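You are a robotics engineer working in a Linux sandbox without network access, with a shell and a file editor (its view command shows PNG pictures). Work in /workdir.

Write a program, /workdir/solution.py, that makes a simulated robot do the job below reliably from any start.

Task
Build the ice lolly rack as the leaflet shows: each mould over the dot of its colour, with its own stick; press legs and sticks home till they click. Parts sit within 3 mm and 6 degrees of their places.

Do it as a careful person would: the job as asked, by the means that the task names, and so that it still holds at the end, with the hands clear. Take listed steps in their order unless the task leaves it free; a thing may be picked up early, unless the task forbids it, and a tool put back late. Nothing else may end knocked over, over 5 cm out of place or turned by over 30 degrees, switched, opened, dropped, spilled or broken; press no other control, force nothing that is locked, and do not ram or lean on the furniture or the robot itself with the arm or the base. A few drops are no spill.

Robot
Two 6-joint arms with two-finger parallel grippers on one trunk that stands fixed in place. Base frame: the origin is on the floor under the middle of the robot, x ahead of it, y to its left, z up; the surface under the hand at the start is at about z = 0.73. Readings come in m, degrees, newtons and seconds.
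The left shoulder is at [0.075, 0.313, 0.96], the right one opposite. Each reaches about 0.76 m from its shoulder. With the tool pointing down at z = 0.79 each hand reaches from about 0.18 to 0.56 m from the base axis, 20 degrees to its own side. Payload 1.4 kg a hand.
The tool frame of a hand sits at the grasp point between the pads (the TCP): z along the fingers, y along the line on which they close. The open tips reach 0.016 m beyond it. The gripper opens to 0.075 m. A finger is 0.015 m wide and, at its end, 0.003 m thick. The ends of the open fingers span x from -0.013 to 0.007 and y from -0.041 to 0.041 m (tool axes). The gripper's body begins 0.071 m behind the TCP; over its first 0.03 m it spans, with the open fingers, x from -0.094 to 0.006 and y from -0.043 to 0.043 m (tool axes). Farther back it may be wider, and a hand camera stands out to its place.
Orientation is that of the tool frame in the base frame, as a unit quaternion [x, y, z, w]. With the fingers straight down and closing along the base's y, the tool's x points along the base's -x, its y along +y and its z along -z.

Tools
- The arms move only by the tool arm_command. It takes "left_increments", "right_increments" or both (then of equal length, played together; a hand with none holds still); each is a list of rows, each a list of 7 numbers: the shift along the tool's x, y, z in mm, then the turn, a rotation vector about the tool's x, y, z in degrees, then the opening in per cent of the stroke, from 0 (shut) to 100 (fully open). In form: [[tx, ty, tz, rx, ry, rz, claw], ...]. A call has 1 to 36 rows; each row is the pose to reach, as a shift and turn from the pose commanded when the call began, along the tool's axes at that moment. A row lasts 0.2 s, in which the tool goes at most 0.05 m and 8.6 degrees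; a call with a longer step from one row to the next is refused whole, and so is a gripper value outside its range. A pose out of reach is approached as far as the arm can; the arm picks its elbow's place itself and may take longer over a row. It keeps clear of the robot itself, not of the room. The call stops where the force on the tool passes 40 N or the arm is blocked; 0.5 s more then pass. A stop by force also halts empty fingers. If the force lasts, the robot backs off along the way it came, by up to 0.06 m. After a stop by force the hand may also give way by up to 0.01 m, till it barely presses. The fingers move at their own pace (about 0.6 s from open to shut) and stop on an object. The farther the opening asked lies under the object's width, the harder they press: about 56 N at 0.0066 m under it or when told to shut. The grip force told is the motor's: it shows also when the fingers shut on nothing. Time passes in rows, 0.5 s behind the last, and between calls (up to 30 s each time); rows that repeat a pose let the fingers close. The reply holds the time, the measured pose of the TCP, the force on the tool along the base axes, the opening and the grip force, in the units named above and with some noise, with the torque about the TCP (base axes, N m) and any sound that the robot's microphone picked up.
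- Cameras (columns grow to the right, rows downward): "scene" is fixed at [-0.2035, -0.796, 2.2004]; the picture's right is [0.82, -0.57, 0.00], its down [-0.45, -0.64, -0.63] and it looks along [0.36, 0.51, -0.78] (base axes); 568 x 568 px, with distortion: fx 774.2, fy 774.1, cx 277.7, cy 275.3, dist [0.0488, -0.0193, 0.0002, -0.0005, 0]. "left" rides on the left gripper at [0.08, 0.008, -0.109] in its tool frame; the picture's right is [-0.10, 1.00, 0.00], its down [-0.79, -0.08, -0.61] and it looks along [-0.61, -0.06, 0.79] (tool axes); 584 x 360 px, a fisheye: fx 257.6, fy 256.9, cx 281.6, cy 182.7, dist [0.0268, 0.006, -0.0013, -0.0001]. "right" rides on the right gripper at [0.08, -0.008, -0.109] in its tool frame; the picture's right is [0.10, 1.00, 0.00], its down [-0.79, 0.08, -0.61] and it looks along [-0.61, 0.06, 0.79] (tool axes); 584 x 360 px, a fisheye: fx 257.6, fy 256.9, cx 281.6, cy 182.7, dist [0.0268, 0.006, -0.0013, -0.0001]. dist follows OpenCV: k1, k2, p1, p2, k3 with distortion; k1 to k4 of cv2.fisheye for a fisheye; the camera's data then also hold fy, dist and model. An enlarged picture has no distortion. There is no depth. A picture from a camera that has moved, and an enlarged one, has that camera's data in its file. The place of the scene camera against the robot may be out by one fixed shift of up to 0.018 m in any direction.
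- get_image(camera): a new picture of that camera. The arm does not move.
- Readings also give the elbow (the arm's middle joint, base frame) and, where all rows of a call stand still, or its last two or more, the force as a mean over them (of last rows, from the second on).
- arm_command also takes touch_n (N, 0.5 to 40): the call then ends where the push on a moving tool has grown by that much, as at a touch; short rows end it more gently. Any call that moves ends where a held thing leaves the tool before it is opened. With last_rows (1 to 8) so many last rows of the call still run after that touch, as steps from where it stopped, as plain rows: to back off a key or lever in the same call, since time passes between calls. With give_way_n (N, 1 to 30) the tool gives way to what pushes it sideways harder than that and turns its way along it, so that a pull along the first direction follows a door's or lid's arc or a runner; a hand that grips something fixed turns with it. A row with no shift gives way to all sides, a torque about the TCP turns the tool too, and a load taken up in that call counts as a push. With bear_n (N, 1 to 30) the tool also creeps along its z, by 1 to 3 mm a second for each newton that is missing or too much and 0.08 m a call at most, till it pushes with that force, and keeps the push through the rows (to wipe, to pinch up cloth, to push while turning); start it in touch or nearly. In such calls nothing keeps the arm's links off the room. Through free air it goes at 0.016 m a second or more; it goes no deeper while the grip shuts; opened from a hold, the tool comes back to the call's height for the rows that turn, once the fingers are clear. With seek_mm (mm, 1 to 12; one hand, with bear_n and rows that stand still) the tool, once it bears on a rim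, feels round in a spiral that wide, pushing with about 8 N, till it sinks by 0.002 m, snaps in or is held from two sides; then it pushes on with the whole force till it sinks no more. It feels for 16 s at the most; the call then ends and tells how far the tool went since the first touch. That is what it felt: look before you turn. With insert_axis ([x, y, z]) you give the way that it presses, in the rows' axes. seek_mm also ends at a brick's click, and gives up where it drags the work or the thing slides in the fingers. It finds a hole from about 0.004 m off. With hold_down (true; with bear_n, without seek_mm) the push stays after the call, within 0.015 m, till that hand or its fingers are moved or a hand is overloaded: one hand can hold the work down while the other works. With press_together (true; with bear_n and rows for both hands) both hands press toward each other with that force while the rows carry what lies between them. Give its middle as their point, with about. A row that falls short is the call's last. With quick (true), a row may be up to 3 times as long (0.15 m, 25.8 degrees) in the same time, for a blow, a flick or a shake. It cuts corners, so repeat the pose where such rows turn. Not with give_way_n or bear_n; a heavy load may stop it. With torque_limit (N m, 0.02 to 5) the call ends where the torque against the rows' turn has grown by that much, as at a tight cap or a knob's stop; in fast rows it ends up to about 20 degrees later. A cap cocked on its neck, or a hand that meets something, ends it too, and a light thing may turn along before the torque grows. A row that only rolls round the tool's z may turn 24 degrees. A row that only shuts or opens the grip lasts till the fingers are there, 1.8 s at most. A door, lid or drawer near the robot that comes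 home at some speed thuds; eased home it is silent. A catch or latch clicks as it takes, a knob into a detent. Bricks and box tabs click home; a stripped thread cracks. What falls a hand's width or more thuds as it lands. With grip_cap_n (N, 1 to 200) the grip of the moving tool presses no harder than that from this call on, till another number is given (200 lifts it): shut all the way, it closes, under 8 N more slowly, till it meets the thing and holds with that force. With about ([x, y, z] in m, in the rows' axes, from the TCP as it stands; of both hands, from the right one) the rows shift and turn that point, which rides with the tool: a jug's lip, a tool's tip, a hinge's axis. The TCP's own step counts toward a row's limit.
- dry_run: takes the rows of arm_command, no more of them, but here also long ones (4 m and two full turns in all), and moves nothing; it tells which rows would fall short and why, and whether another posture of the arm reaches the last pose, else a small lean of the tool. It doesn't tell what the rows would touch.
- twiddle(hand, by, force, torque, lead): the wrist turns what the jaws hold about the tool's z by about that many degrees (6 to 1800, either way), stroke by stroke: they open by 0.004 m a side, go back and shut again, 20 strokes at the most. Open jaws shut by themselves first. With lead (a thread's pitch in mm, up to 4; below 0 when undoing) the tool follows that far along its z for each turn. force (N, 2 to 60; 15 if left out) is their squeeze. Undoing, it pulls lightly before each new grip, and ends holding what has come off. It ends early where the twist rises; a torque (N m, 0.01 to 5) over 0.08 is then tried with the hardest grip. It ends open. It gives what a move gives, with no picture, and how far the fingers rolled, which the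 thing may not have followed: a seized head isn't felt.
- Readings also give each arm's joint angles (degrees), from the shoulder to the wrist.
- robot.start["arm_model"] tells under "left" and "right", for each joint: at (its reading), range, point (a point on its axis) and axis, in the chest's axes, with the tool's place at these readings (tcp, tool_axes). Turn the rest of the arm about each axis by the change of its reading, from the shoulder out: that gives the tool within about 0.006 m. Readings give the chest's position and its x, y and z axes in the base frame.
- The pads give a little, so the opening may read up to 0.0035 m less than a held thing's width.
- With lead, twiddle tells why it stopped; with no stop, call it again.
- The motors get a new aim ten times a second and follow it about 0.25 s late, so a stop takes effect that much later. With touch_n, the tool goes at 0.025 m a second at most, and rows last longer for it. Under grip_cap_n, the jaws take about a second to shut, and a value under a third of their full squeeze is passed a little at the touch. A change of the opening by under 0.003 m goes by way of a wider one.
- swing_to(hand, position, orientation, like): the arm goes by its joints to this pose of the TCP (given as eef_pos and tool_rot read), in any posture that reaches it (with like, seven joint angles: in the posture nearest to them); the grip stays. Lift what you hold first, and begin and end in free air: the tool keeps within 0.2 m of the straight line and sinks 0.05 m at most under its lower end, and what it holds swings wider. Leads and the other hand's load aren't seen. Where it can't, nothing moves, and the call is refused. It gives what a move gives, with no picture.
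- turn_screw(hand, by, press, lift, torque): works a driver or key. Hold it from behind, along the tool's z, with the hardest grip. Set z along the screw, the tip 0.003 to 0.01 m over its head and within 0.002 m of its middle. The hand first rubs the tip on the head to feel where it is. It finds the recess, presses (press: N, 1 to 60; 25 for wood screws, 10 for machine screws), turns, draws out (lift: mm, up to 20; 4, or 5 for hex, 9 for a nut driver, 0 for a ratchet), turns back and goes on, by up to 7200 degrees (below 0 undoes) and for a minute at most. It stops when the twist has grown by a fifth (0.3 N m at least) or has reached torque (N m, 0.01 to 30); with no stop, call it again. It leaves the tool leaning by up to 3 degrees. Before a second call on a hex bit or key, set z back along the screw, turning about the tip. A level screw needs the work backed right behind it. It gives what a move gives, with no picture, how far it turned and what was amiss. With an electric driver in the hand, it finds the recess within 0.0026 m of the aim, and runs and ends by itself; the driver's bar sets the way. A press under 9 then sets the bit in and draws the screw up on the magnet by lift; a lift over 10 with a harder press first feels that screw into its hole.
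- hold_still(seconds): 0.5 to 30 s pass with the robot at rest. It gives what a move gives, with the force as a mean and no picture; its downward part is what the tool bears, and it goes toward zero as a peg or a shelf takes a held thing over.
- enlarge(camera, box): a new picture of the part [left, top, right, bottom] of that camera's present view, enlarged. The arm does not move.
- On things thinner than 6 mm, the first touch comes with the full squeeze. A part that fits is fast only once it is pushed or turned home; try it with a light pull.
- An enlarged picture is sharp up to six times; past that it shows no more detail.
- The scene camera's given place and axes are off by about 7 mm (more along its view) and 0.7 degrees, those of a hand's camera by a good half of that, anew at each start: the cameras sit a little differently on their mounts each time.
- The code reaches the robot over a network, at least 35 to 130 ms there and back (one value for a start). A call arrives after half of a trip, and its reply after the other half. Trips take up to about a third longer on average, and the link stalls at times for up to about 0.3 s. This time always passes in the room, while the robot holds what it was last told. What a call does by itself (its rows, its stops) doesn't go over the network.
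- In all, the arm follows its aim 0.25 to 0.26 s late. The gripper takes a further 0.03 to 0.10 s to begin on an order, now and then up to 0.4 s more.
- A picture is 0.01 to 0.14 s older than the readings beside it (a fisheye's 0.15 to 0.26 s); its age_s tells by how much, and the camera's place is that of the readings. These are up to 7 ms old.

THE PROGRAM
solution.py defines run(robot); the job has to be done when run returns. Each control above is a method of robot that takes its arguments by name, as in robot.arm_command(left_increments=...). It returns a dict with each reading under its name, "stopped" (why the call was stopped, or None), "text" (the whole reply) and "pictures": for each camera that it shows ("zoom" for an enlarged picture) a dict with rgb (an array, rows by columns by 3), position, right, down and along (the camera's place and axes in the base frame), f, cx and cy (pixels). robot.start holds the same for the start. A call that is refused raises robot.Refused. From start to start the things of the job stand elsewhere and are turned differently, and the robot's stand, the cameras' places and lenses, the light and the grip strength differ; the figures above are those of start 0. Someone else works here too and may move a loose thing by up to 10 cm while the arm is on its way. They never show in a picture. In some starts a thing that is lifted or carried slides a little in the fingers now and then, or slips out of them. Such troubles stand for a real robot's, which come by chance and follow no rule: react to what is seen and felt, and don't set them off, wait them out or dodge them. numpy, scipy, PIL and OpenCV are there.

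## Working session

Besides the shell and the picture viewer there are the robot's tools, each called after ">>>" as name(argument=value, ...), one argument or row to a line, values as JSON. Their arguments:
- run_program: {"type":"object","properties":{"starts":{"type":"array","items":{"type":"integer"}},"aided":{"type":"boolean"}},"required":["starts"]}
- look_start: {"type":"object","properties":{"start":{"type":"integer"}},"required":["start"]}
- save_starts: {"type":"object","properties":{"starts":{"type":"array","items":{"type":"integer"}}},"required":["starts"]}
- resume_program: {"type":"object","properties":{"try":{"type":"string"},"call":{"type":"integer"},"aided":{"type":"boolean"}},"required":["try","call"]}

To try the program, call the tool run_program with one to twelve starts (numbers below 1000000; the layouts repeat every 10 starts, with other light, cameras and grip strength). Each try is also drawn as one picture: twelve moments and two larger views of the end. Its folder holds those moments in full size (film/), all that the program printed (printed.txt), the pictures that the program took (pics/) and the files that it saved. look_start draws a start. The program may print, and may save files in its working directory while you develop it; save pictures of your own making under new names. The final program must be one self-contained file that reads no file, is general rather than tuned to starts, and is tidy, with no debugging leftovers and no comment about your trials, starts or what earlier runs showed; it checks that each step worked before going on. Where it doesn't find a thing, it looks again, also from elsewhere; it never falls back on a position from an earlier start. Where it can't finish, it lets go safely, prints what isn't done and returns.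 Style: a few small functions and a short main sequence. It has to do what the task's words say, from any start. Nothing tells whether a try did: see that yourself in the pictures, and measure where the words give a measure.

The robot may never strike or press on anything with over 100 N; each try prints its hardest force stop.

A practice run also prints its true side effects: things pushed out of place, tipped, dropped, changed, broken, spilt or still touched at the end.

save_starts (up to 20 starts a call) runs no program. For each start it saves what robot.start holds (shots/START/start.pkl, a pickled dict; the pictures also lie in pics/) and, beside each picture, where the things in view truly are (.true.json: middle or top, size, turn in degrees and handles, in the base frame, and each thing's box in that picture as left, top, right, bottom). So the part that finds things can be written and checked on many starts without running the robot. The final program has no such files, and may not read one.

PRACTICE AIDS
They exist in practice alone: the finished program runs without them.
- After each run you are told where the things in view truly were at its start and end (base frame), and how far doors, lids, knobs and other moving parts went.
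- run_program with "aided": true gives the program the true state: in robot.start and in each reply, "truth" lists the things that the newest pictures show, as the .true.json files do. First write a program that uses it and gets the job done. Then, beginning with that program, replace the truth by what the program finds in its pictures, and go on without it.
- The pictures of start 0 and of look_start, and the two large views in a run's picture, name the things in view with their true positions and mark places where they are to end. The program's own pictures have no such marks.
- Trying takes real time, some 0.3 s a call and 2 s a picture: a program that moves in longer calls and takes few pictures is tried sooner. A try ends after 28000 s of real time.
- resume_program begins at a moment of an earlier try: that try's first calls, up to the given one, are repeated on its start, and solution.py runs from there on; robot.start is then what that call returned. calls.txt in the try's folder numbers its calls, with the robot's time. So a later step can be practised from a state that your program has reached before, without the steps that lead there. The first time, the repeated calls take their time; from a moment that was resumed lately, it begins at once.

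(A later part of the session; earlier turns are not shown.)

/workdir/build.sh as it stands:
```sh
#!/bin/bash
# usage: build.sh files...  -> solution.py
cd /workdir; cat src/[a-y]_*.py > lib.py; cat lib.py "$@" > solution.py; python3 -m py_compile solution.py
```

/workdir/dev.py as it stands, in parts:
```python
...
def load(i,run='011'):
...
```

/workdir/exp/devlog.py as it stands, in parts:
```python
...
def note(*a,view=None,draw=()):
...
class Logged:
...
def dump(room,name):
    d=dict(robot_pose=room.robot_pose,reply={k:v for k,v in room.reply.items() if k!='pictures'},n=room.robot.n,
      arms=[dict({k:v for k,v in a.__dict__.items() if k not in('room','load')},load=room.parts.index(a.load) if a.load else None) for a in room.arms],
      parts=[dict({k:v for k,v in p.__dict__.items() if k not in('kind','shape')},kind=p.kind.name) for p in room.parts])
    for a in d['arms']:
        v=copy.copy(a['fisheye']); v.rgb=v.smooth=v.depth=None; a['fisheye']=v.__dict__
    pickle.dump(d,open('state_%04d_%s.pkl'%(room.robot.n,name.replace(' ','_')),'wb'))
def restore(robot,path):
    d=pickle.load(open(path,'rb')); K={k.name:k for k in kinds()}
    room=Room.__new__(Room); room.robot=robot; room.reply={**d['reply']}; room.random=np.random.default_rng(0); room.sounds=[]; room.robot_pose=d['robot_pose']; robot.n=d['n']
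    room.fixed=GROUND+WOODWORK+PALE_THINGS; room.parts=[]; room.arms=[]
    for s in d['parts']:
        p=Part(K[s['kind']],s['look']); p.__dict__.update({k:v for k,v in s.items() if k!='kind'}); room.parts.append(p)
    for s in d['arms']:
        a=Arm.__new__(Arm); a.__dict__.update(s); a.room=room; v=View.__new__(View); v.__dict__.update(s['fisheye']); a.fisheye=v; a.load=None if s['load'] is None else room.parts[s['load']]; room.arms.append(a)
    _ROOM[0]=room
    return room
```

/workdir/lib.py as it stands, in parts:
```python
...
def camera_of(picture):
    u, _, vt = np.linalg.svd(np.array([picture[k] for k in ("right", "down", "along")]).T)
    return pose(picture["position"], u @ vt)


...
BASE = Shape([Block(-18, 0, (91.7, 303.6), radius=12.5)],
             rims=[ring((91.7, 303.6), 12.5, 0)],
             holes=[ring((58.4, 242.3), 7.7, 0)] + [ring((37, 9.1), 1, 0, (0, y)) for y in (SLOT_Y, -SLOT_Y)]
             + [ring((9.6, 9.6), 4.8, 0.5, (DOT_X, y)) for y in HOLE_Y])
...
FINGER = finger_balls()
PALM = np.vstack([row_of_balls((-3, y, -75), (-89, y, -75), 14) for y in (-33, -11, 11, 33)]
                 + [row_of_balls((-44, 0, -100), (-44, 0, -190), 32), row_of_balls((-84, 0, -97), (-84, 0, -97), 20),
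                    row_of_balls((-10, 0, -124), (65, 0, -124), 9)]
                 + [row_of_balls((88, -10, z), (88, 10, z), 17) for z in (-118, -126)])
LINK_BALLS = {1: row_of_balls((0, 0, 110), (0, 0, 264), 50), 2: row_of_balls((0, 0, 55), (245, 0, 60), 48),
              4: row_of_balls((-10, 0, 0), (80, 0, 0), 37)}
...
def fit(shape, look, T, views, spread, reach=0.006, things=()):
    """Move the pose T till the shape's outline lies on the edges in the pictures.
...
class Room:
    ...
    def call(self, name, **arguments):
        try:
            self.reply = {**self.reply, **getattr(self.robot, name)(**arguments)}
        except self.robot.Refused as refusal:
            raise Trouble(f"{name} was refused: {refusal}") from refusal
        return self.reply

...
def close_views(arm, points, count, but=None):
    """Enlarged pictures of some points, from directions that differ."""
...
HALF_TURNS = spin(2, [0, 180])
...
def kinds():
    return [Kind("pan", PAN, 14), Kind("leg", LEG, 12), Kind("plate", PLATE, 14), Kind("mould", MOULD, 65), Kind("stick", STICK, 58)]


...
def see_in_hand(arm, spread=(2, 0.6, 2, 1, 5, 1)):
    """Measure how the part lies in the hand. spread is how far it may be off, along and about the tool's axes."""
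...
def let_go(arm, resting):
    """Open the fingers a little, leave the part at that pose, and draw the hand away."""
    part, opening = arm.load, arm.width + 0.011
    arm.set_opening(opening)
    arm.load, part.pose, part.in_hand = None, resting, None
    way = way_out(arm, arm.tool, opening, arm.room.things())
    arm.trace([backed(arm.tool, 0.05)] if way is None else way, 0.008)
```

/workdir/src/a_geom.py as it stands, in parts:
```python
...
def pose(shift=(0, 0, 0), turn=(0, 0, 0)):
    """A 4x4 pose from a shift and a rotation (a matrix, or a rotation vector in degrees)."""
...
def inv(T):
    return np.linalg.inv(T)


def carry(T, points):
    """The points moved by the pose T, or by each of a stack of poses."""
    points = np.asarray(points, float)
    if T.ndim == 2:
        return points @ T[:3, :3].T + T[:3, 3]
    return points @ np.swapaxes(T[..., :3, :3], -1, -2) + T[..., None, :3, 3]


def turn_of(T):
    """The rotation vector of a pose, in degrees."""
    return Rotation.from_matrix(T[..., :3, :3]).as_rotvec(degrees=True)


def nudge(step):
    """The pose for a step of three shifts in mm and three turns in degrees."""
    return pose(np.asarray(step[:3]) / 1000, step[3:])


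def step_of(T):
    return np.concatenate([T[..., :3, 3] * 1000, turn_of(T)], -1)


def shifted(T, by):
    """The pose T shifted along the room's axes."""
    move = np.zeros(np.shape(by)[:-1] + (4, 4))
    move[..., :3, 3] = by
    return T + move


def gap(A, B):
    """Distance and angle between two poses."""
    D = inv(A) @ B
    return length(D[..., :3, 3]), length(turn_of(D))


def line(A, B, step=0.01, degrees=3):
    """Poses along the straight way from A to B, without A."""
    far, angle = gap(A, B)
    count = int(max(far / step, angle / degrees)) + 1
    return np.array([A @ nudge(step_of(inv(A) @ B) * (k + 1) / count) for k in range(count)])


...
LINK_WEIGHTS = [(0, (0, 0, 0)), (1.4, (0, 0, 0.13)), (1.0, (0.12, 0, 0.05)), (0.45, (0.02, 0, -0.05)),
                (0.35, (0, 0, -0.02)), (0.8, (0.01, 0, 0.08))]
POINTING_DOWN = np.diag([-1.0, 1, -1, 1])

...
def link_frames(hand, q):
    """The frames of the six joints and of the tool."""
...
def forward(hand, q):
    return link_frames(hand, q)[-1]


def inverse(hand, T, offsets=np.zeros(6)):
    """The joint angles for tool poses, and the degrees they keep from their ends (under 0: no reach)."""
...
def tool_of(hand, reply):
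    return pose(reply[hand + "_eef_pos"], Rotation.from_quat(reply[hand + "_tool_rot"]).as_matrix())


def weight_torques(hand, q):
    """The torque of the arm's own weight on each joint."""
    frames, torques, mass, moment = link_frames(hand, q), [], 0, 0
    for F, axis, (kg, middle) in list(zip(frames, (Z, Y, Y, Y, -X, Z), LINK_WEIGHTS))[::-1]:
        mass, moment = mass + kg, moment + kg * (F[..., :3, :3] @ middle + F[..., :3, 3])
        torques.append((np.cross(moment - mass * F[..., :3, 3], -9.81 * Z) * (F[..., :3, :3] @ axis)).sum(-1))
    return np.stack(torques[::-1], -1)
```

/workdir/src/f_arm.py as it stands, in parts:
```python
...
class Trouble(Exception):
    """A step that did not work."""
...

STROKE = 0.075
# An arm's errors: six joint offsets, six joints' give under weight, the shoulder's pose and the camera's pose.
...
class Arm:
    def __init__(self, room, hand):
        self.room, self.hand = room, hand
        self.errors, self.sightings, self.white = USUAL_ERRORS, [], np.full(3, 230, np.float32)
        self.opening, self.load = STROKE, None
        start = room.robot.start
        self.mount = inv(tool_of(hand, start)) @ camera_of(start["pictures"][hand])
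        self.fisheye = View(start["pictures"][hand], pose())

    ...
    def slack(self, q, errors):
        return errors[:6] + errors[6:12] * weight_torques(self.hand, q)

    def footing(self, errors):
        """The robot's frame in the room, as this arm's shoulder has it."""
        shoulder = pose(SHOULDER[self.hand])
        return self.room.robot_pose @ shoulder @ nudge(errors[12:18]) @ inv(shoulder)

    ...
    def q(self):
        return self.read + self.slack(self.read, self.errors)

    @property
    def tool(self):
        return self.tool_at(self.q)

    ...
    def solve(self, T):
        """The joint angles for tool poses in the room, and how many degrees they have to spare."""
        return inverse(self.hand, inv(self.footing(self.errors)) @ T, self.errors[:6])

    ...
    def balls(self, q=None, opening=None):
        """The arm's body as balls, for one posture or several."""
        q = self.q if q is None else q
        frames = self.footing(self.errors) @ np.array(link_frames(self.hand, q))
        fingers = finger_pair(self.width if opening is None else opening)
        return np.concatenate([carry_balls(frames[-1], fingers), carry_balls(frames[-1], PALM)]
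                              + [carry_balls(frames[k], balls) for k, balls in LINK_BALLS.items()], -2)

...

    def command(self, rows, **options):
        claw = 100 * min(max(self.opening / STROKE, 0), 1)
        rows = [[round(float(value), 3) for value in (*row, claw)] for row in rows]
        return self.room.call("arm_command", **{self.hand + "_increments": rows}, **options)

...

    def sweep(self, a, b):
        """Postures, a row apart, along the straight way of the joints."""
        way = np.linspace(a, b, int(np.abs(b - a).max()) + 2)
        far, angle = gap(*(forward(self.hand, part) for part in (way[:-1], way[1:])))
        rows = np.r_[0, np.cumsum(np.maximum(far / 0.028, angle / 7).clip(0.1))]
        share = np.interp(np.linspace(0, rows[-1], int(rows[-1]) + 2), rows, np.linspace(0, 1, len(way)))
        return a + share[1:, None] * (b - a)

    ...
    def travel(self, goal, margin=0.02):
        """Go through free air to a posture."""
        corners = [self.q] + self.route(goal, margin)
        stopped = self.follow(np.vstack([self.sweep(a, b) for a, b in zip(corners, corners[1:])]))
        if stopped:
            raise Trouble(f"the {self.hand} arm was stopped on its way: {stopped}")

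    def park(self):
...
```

```bash
cd /workdir; cp -r src old/src_013; python3 - <<'E'
import re
p='src/a_geom.py'; s=open(p).read()
s=s.replace('''POINTING_DOWN = np.diag''','''JOINT_AXES = (Z, Y, Y, Y, -X, Z)
JOINT_GIVE = np.degrees(1 / np.array([80, 80, 80, 10, 10, 10]))
POINTING_DOWN = np.diag''')
s=s.replace("list(zip(frames, (Z, Y, Y, Y, -X, Z), LINK_WEIGHTS))","list(zip(frames, JOINT_AXES, LINK_WEIGHTS))")
s=s.replace('''def weight_torques(hand, q):''','''def push_torques(hand, q, point, force):
    """The joint torques with which a point in the tool's frame pushes with a force."""
    frames = link_frames(hand, q)
    at = frames[-1][..., :3, :3] @ point + frames[-1][..., :3, 3]
    return np.stack([(np.cross(at - F[..., :3, 3], force) * (F[..., :3, :3] @ axis)).sum(-1)
                     for F, axis in zip(frames, JOINT_AXES)], -1)


def weight_torques(hand, q):''')
open(p,'w').write(s)
p='src/f_arm.py'; s=open(p).read()
s=s.replace('''        self.mount = inv(tool_of(hand, start)) @ camera_of(start["pictures"][hand])
''','''        self.aim = tool_of(hand, start)
        self.mount = inv(self.aim) @ camera_of(start["pictures"][hand])
''')
s=s.replace('''        return self.read + self.slack(self.read, self.errors)
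''','''        """The true joint angles, with what the gears give under the arm's weight and its push."""
        read = self.read
        return read + self.slack(read, self.errors) - self.errors[6:12] * (inverse(self.hand, self.aim)[0] - read) / JOINT_GIVE
''')
a=s.index('    def command(self'); b=s.index('    def sweep(self')
s=s[:a]+'''    def command(self, aims, **options):
        """Send the motors through poses of the tool that lie a row apart."""
        claw = 100 * np.clip(self.opening / STROKE, 0, 1)
        for k in range(0, len(aims), 18):
            rows = [[round(float(value), 3) for value in (*row, claw)] for row in step_of(inv(self.aim) @ aims[k:k + 18])]
            reply = self.room.call("arm_command", **{self.hand + "_increments": rows}, **options)
            self.aim = tool_of(self.hand, reply) if reply["stopped"] else self.aim @ nudge(rows[-1][:6])
            if reply["stopped"]:
                raise Stopped(f"the {self.hand} arm was stopped: {reply['stopped']}")

    def follow(self, postures, rest=1):
        """Go through postures that lie a row apart."""
        aims = forward(self.hand, postures - self.slack(postures - self.slack(postures, self.errors), self.errors))
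        self.command(np.vstack([line(self.aim, aims[0], 0.04, 8), aims[1:], aims[[-1] * rest]]))

    def trace(self, poses, step=0.01):
        """Move the tool straight from pose to pose."""
        corners = [self.tool, *poses]
        self.follow(self.solve(np.vstack([line(a, b, step) for a, b in zip(corners, corners[1:])]))[0])

    def settle(self, T, within=0.001):
        """Make up for the joints' friction, so that the tool gets to a pose."""
        trim = np.zeros(6)
        for _ in range(3):
            if gap(self.tool, T)[0] > within:
                trim = (trim + 0.8 * (self.solve(T)[0] - self.q)).clip(-0.7, 0.7)
                self.follow(self.solve(T[None])[0] + trim)

    def leaning(self, q, point, force):
        """The posture to aim at so that, held up in the posture q, a point of the tool's frame pushes with a force."""
        force = force @ self.footing(self.errors)[:3, :3]
        return q + (JOINT_GIVE + self.errors[6:12]) * push_torques(self.hand, q, point, force)

    def push(self, point, stages):
        """Go through stages of (tool pose, force, rows), pushing with the force at a point of the tool's frame."""
        at, postures = inverse(self.hand, self.aim)[0], []
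        at = at + self.slack(at, self.errors)
        for T, force, rows in stages:
            goal = self.leaning(self.solve(T)[0], point, np.asarray(force, float))
            postures, at = postures + list(np.linspace(at, goal, rows + 1)[1:]), goal
        self.follow(np.array(postures))

    def set_opening(self, opening, **options):
        self.opening = min(opening, STROKE)
        self.command(np.array([self.aim] * 3), **options)

'''+s[b:]
s=s.replace('''        stopped = self.follow(np.vstack([self.sweep(a, b) for a, b in zip(corners, corners[1:])]))
        if stopped:
            raise Trouble(f"the {self.hand} arm was stopped on its way: {stopped}")
''','''        self.follow(np.vstack([self.sweep(a, b) for a, b in zip(corners, corners[1:])]))
        self.aim = self.aim @ nudge(0.25 * step_of(inv(self.aim) @ tool_of(self.hand, self.room.reply)))
''')
s=s.replace('''STROKE = 0.075''','''class Stopped(Trouble):
    """A move that the robot broke off."""


STROKE = 0.075''')
open(p,'w').write(s)
p='exp/devlog.py'; s=open(p).read()
s=s.replace("room.arms.append(a)","room.arms.append(a); a.__dict__.setdefault('aim',tool_of(a.hand,room.reply))")
open(p,'w').write(s)
E
cat > exp/e7.py <<'E'
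def show(tag,arm,goal):
    T=arm.tool@arm.load.in_hand; r=arm.room.reply; tip=carry(T,(0,0,-.012))-carry(goal,(0,0,-.012))
    note(tag,tip*1e3,turn_of(T@inv(goal)),r[arm.hand+'_force'],r[arm.hand+'_torque'],[l for l in r['text'].split('\n') if 'click' in l or 'sound' in l or 'hear' in l])
def funnel(arm,goal,sx,sy,err):
    part=arm.load; tip=np.array([0,0,-.012]); point=carry(part.in_hand,tip); back=inv(part.in_hand)
    def at(x,y,z,tilt): return pose(carry(goal,tip)+np.array([x,y,z])/1e3+err,(-10*sy*tilt,5*sx*tilt,0))@pose(turn=goal[:3,:3])@pose(-tip)@back
    arm.trace([at(-2.5*sx,-2.5*sy,21,1)]); show('over',arm,goal)
    for tag,st in (('down',(at(-2.5*sx,-2.5*sy,12,1),(0,0,-2.5),8)),('drag',(at(0,0,10,1),(2*sx,2*sy,-2.5),8)),('deeper',(at(0,0,6,1),(2*sx,2*sy,-3),5)),('straight',(at(0,0,3,0),(0,0,-4),8))):
        arm.push(point,[st]); show(tag,arm,goal)
    return point,at
def run(robot):
    room=restore(Logged(robot),'/workdir/runs/013_start7/state_0207_above_leg.pkl'); arm=room.arms[0]; part=arm.load
    arm.trace([shifted(arm.tool,.05*Z)]); R=(arm.tool@part.in_hand)[:3,:3]
    goal=pose((0,.137,0))@HALF_TURNS[int(R[0,0]<0)]
    arm.travel(arm.solve(shifted(goal,.04*Z)@inv(part.in_hand))[0])
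    b=part.in_hand; s,v=see_in_hand(arm,(1,.5,1,.5,2,.5)); note('hover',s,step_of(part.in_hand@inv(b)),view=v,draw=[(arm.tool@part.in_hand,part.shape),(pose(),BASE)])
    for sx,sy,err in ((1,1,(0,0,0)),(-1,-1,(0,0,0)),(1,-1,(.001,.001,0)),(-1,1,(.001,-.001,0))):
        point,at=funnel(arm,goal,sx,sy,np.array(err))
        if sx==-1 and sy==1: break
        arm.push(point,[(arm.tool,(0,0,0),3)]); arm.trace([shifted(arm.tool,.025*Z)],.004); show('out',arm,goal)
    for f in (6,9,12,16,20,25,30):
        arm.push(point,[(arm.tool,(0,0,-f),4)]); show('press %d'%f,arm,goal)
    arm.push(point,[(arm.tool,(0,0,0),8)]); show('relax',arm,goal)
    arm.push(point,[(arm.tool,(0,0,6),5)]); show('pull',arm,goal)
    arm.push(point,[(arm.tool,(0,0,0),4)]); show('relax',arm,goal)
    let_go(arm,goal); dump(room,'leg1')
    for v in close_views(arm,carry(goal,part.shape.balls[:,:3]),1,part):
        T,s,_=fit(part.shape,part.look,goal,[v],[3,3,5,3,3,3],.006); note('after',s,step_of(inv(goal)@T),view=v,draw=[(T,part.shape)])
E
./build.sh exp/devlog.py exp/e7.py
```

```text
(no output)
```

>>> resume_program(
  try="013_start7",
  call=207,
)

```text
start 7: the program ran to its end; ended at 431 s after 45 calls; force stops 0; side effects: none; picture: runs/017_start7/film.png
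truly, at the start (base frame, m): drip pan middle [0.376, -0.415, 0.752], turned 85.0 degrees; rack plate middle [0.28, -0.01, 0.756], turned -90.0 degrees; lolly mould middle [0.299, 0.206, 0.781], turned 94.0 degrees; lolly mould middle [0.584, 0.318, 0.77], turned 89.0 degrees; lolly mould middle [0.525, -0.129, 0.781], turned 139.0 degrees; lolly mould middle [0.25, 0.317, 0.781], turned 132.0 degrees; lolly mould middle [0.392, 0.39, 0.781], turned 38.0 degrees; lolly mould middle [0.511, 0.014, 0.781], turned 26.0 degrees; rack leg middle [0.325, 0.325, 0.791], turned -90.0 degrees; rack leg middle [0.325, 0.245, 0.791], turned -90.0 degrees; lolly stick middle [0.556, -0.507, 0.747], turned 50.0 degrees; lolly stick middle [0.297, -0.284, 0.758], turned 174.0 degrees; lolly stick middle [0.25, -0.364, 0.758], turned 92.0 degrees; lolly stick middle [0.399, -0.247, 0.758], turned -141.0 degrees; lolly stick middle [0.459, -0.265, 0.758], turned 59.0 degrees; lolly stick middle [0.569, -0.394, 0.752], turned 179.0 degrees
truly, at the end (base frame, m): drip pan middle [0.389, -0.01, 0.758], turned 90.0 degrees; rack plate middle [0.28, -0.01, 0.756], turned -90.0 degrees; lolly mould middle [0.299, 0.206, 0.781], turned 94.0 degrees; lolly mould middle [0.584, 0.318, 0.77], turned 89.0 degrees; lolly mould middle [0.525, -0.129, 0.781], turned 139.0 degrees; lolly mould middle [0.25, 0.317, 0.781], turned 132.0 degrees; lolly mould middle [0.392, 0.39, 0.781], turned 38.0 degrees; lolly mould middle [0.511, 0.014, 0.781], turned 26.0 degrees; rack leg middle [0.415, 0.169, 0.756], turned 90.0 degrees; rack leg middle [0.325, 0.245, 0.791], turned -90.0 degrees; lolly stick middle [0.556, -0.507, 0.747], turned 50.0 degrees; lolly stick middle [0.297, -0.284,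 0.758], turned 174.0 degrees; lolly stick middle [0.25, -0.364, 0.758], turned 92.0 degrees; lolly stick middle [0.399, -0.248, 0.758], turned -141.0 degrees; lolly stick middle [0.459, -0.265, 0.758], turned 59.0 degrees; lolly stick middle [0.569, -0.394, 0.752], turned 179.0 degrees
```

```bash
cd /workdir; cat runs/017_start7/log.txt runs/017_start7/printed.txt
```

```text
#211 t352 hover 0.6429 [ 0.1  -0.03 -0.17  0.04 -0.05 -0.04] [001]
#212 t354 over [-2.28 -3.97 22.29] [-10.17   4.38   0.47] [0.3, -0.3, -0.4] [0.0, 0.01, 0.04] [] 
#213 t357 down [-5.01 -1.04 12.03] [-9.58  5.38  0.12] [0.6, 0.0, 2.5] [0.1, 0.1, 0.0] [] 
#214 t359 drag [ 0.42 -0.44  8.34] [-9.87  4.66  0.03] [-4.5, -1.7, 1.2] [-0.08, 0.05, -0.03] [] 
#215 t361 deeper [ 0.48 -0.92  7.12] [-9.96  4.65  0.02] [-2.4, -2.1, 2.1] [-0.11, 0.12, -0.04] [] 
#216 t363 straight [-0.62 -2.98  2.43] [-1.39  0.06 -0.69] [1.0, 2.0, 4.0] [-0.36, -0.04, -0.26] ['heard: snap'] 
#218 t367 out [-8.2   5.84 14.02] [ 0.44  1.73 -0.24] [3.7, -1.5, -5.1] [0.22, 0.01, 0.05] [] 
#219 t368 over [-11.25   5.49  14.53] [ 9.34 -2.14 -0.97] [-0.8, 2.6, -1.9] [-0.49, 0.17, -0.3] [] 
#220 t371 down [-14.23   7.86   4.14] [10.02 -1.55 -0.67] [-1.9, 3.2, -0.4] [-0.43, 0.17, -0.19] [] 
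#221 t373 drag [-17.28   4.74   4.01] [10.06 -1.41 -0.25] [1.9, 3.2, 1.6] [0.03, 0.16, -0.11] [] 
#222 t375 deeper [-17.47   4.73   3.89] [10.07 -1.4  -0.16] [2.7, 2.8, 5.4] [0.09, 0.42, -0.13] [] 
#223 t378 straight [-15.77   3.25   4.28] [ 1.74  2.18 -0.06] [-3.7, -1.6, 6.5] [0.7, -0.26, 0.05] [] 
#225 t381 out [-17.35   4.16  25.36] [ 2.39  2.11 -0.7 ] [-0.3, -0.1, -2.0] [0.05, -0.03, 0.0] ['heard: pop'] 
#226 t383 over [-1.06  2.37 20.96] [9.27 4.83 0.12] [-1.4, 0.9, -0.7] [-0.03, -0.04, -0.04] [] 
#227 t385 down [-0.37  2.24 14.31] [9.48 4.68 0.16] [2.0, -1.3, 4.8] [0.05, 0.03, 0.02] [] 
#228 t388 drag [ 19.43 -11.84  13.37] [ 7.09  1.25 -0.51] [-0.6, 1.5, 2.7] [0.05, 0.12, 0.02] [] 
#229 t389 deeper [ 19.51 -11.79  13.03] [ 7.1   1.29 -0.46] [-0.7, 1.2, 5.0] [0.08, 0.13, -0.04] [] 
#230 t392 straight [ 20.39 -10.9   13.42] [-2.21 -3.85 -0.35] [1.5, 0.1, 5.8] [0.05, 0.05, -0.02] [] 
#232 t395 out [ 16.94 -11.08  34.35] [-2.44 -3.52 -0.13] [-0.4, 0.2, -1.0] [0.03, -0.02, 0.01] [] 
#233 t397 over [ 1.75 -3.   18.19] [-9.62 -4.78  0.16] [3.1, -0.4, -0.6] [0.04, 0.11, 0.05] [] 
#234 t399 down [-1.03 -3.39 13.29] [-9.94 -4.23 -0.01] [-4.5, 0.6, 5.3] [-0.04, 0.1, 0.01] [] 
#235 t402 drag [-4.25  0.21 12.73] [-10.14  -3.96   0.78] [1.8, -0.3, 7.0] [-0.08, 0.07, 0.01] [] 
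#236 t404 deeper [-4.35 -0.12 12.5 ] [-10.03  -3.91   0.93] [0.2, 0.6, 9.2] [0.0, 0.05, -0.02] [] 
#237 t406 straight [-4.71 -1.02 12.4 ] [-0.73  0.73  0.53] [-3.3, 2.3, 8.3] [0.12, 0.07, 0.03] [] 
#238 t408 press 6 [-3.57 -0.89 12.93] [-0.59  0.3   0.69] [1.8, -0.8, 5.0] [0.08, -0.01, 0.0] [] 
#239 t409 press 9 [-3.39 -0.57 12.31] [-0.37 -0.02  0.49] [1.4, -0.7, 10.0] [0.08, -0.03, -0.01] [] 
#240 t411 press 12 [-2.8  -0.56 12.33] [-0.29 -0.36  0.29] [-1.2, 0.9, 12.4] [0.08, -0.03, 0.09] [] 
#241 t412 press 16 [-2.99 -0.12 11.79] [-0.27 -0.48  0.26] [1.0, 0.3, 15.7] [0.09, -0.01, 0.04] [] 
#242 t414 press 20 [-3.71 -0.66 11.39] [-0.19 -0.77 -0.08] [-2.5, 1.5, 19.7] [0.04, -0.05, -0.06] [] 
#243 t416 press 25 [-6.49  0.29  9.64] [ 0.03 -0.48 -0.07] [0.5, 0.6, 24.0] [0.09, 0.07, -0.02] [] 
#244 t417 press 30 [-8.63  0.71  5.95] [ 0.26  0.01 -0.06] [0.8, 0.4, 27.5] [0.0, 0.03, 0.0] [] 
#245 t420 relax [-3.16  0.05 12.7 ] [ 0.03 -1.24  0.26] [-1.1, 0.9, 3.2] [0.04, -0.04, 0.02] [] 
#246 t422 pull [10.48 -8.55 25.03] [-2.16 -3.82  0.38] [-0.3, 0.5, -0.9] [0.06, -0.04, 0.03] [] 
#247 t423 relax [10.48 -9.33 24.39] [-2.45 -3.93  0.4 ] [1.0, -1.4, 0.7] [0.03, 0.0, -0.01] [] 
#252 t431 after 0.2983 [ 0.7  -1.58 -4.99  3.47 -2.79  0.29] [002]
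```

```bash
cd /workdir; cat t19.py t20.py; cat > t24.py <<'E'
from dev import *
import time
t=time.time(); K=kinds(); print(time.time()-t)
for k in K: print(k.name,len(k.grips.T),len(k.grips.numbers),np.unique((k.grips.width*1e3).round(),return_counts=True),np.percentile(k.grips.cost,[0,25,50,75,100]))
print(len(FINGER),len(PALM),[len(b) for b in LINK_BALLS.values()],[len(k.shape.balls) for k in K])
E
python3 t24.py
```

```text
from dev import *
import time
t0=time.time(); K={k.name:k for k in kinds()}; print({n:len(k.grips.T) for n,k in K.items()},time.time()-t0)
def setup(i):
    room=load(i); F=pickle.load(open(f'v/found{i}.pkl','rb')); room.views=None
    P=[Part(K['mould'],c,pose((0,y/1e3,.076))) for c,y in zip(COLOURS,HOLE_Y)]+[Part(K['stick'],c,pose((0,y/1e3,.091))) for c,y in zip(COLOURS,HOLE_Y)]+[Part(K['plate'],'white',pose((0,0,.076))),Part(K['pan'],'grey',pose((0,0,-.01))),Part(K['leg'],'grey',pose((0,.137,0))),Part(K['leg'],'grey',pose((0,-.137,0)))]
    for p,T in zip(P,F):
        h=clearance(carry_balls(T[None],p.shape.balls),room.fixed)[0]; p.pose=shifted(T,-Z*min(h,0))
    room.parts=[P[k] for k in (13,14,15,12,*range(12))]
    return room
if __name__=='__main__':
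  for i in map(int,sys.argv[1:]):
    room=setup(i); out=[]; t0=time.time()
    for p in room.parts:
        g=p.kind.grips; pc=[pick_costs(a,p) for a in room.arms]; qc=[place_costs(a,p,g.T,g.width).min(0) for a in room.arms]
        d=min((a+b).min() for a,b in zip(pc,qc)); f=lambda c:'-' if not np.isfinite(c).any() else '%.1f'%c.min()
        out.append(f"{p.look[:2]}{p.kind.name[:2]} {'D%.1f'%d if d<1.5 else f(pc[0])+'/'+f(pc[1])+'>'+f(qc[0])+'/'+f(qc[1])+('d%.1f'%d if d<9 else '')}{' !!' if not np.isfinite(pc).any() else ''}"); p.pose=p.goal
    print(i,'%.0fs'%(time.time()-t0),' | '.join(out))
from t19 import *
print({n:len(k.grips.numbers) for n,k in K.items()})
for i in map(int,sys.argv[1:]):
    room=setup(i); t0=time.time(); out=[]; start=[p.pose for p in room.parts]
    for p in room.parts:
        def best(th):
            R=[pick_grips(a,p,th) for a in room.arms]; return min([(c[0],n[0]) for n,c in R if len(c)],key=lambda a:a[0])
        c,n=best(room.things(p)); s=f'{p.look[:2]}{p.kind.name[:2]} {c:.1f}'
        if c>2.5:
            c0,n0=best(room.fixed+[(T,o.shape) for T,o in zip(start,room.parts) if o is not p]); c1,_=best(room.fixed); s+=f' !!(start {c0:.1f} alone {c1:.1f} at {(carry(p.pose,p.shape.middle)*1e3).round().astype(int)})'
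        out.append(s); p.pose=p.goal
    print(i,'%.0fs'%(time.time()-t0),' | '.join(out),flush=True)
5.033149480819702
pan 188 2459 (array([56.]), array([188])) [0.07 0.3  0.45 0.71 0.93]
leg 849 3604 (array([ 8., 20., 36., 56.]), array([627,  14,  11, 197])) [0.06 0.11 0.15 0.24 1.27]
plate 144 2079 (array([56.]), array([144])) [0.08 0.49 0.76 1.   1.47]
mould 1015 3822 (array([18., 20., 22., 24., 30., 34., 36., 38., 40., 48.]), array([ 98, 144, 184,   1, 229,  28,  73, 111,   4, 143])) [0.06 0.15 0.28 0.43 1.42]
stick 700 3797 (array([ 2.,  8., 10., 16., 20., 28., 46.]), array([103, 105,  85,   1,  56, 219, 131])) [0.12 0.24 0.33 0.48 1.49]
53 35 [3, 5, 3] [336, 272, 200, 198, 110]
```

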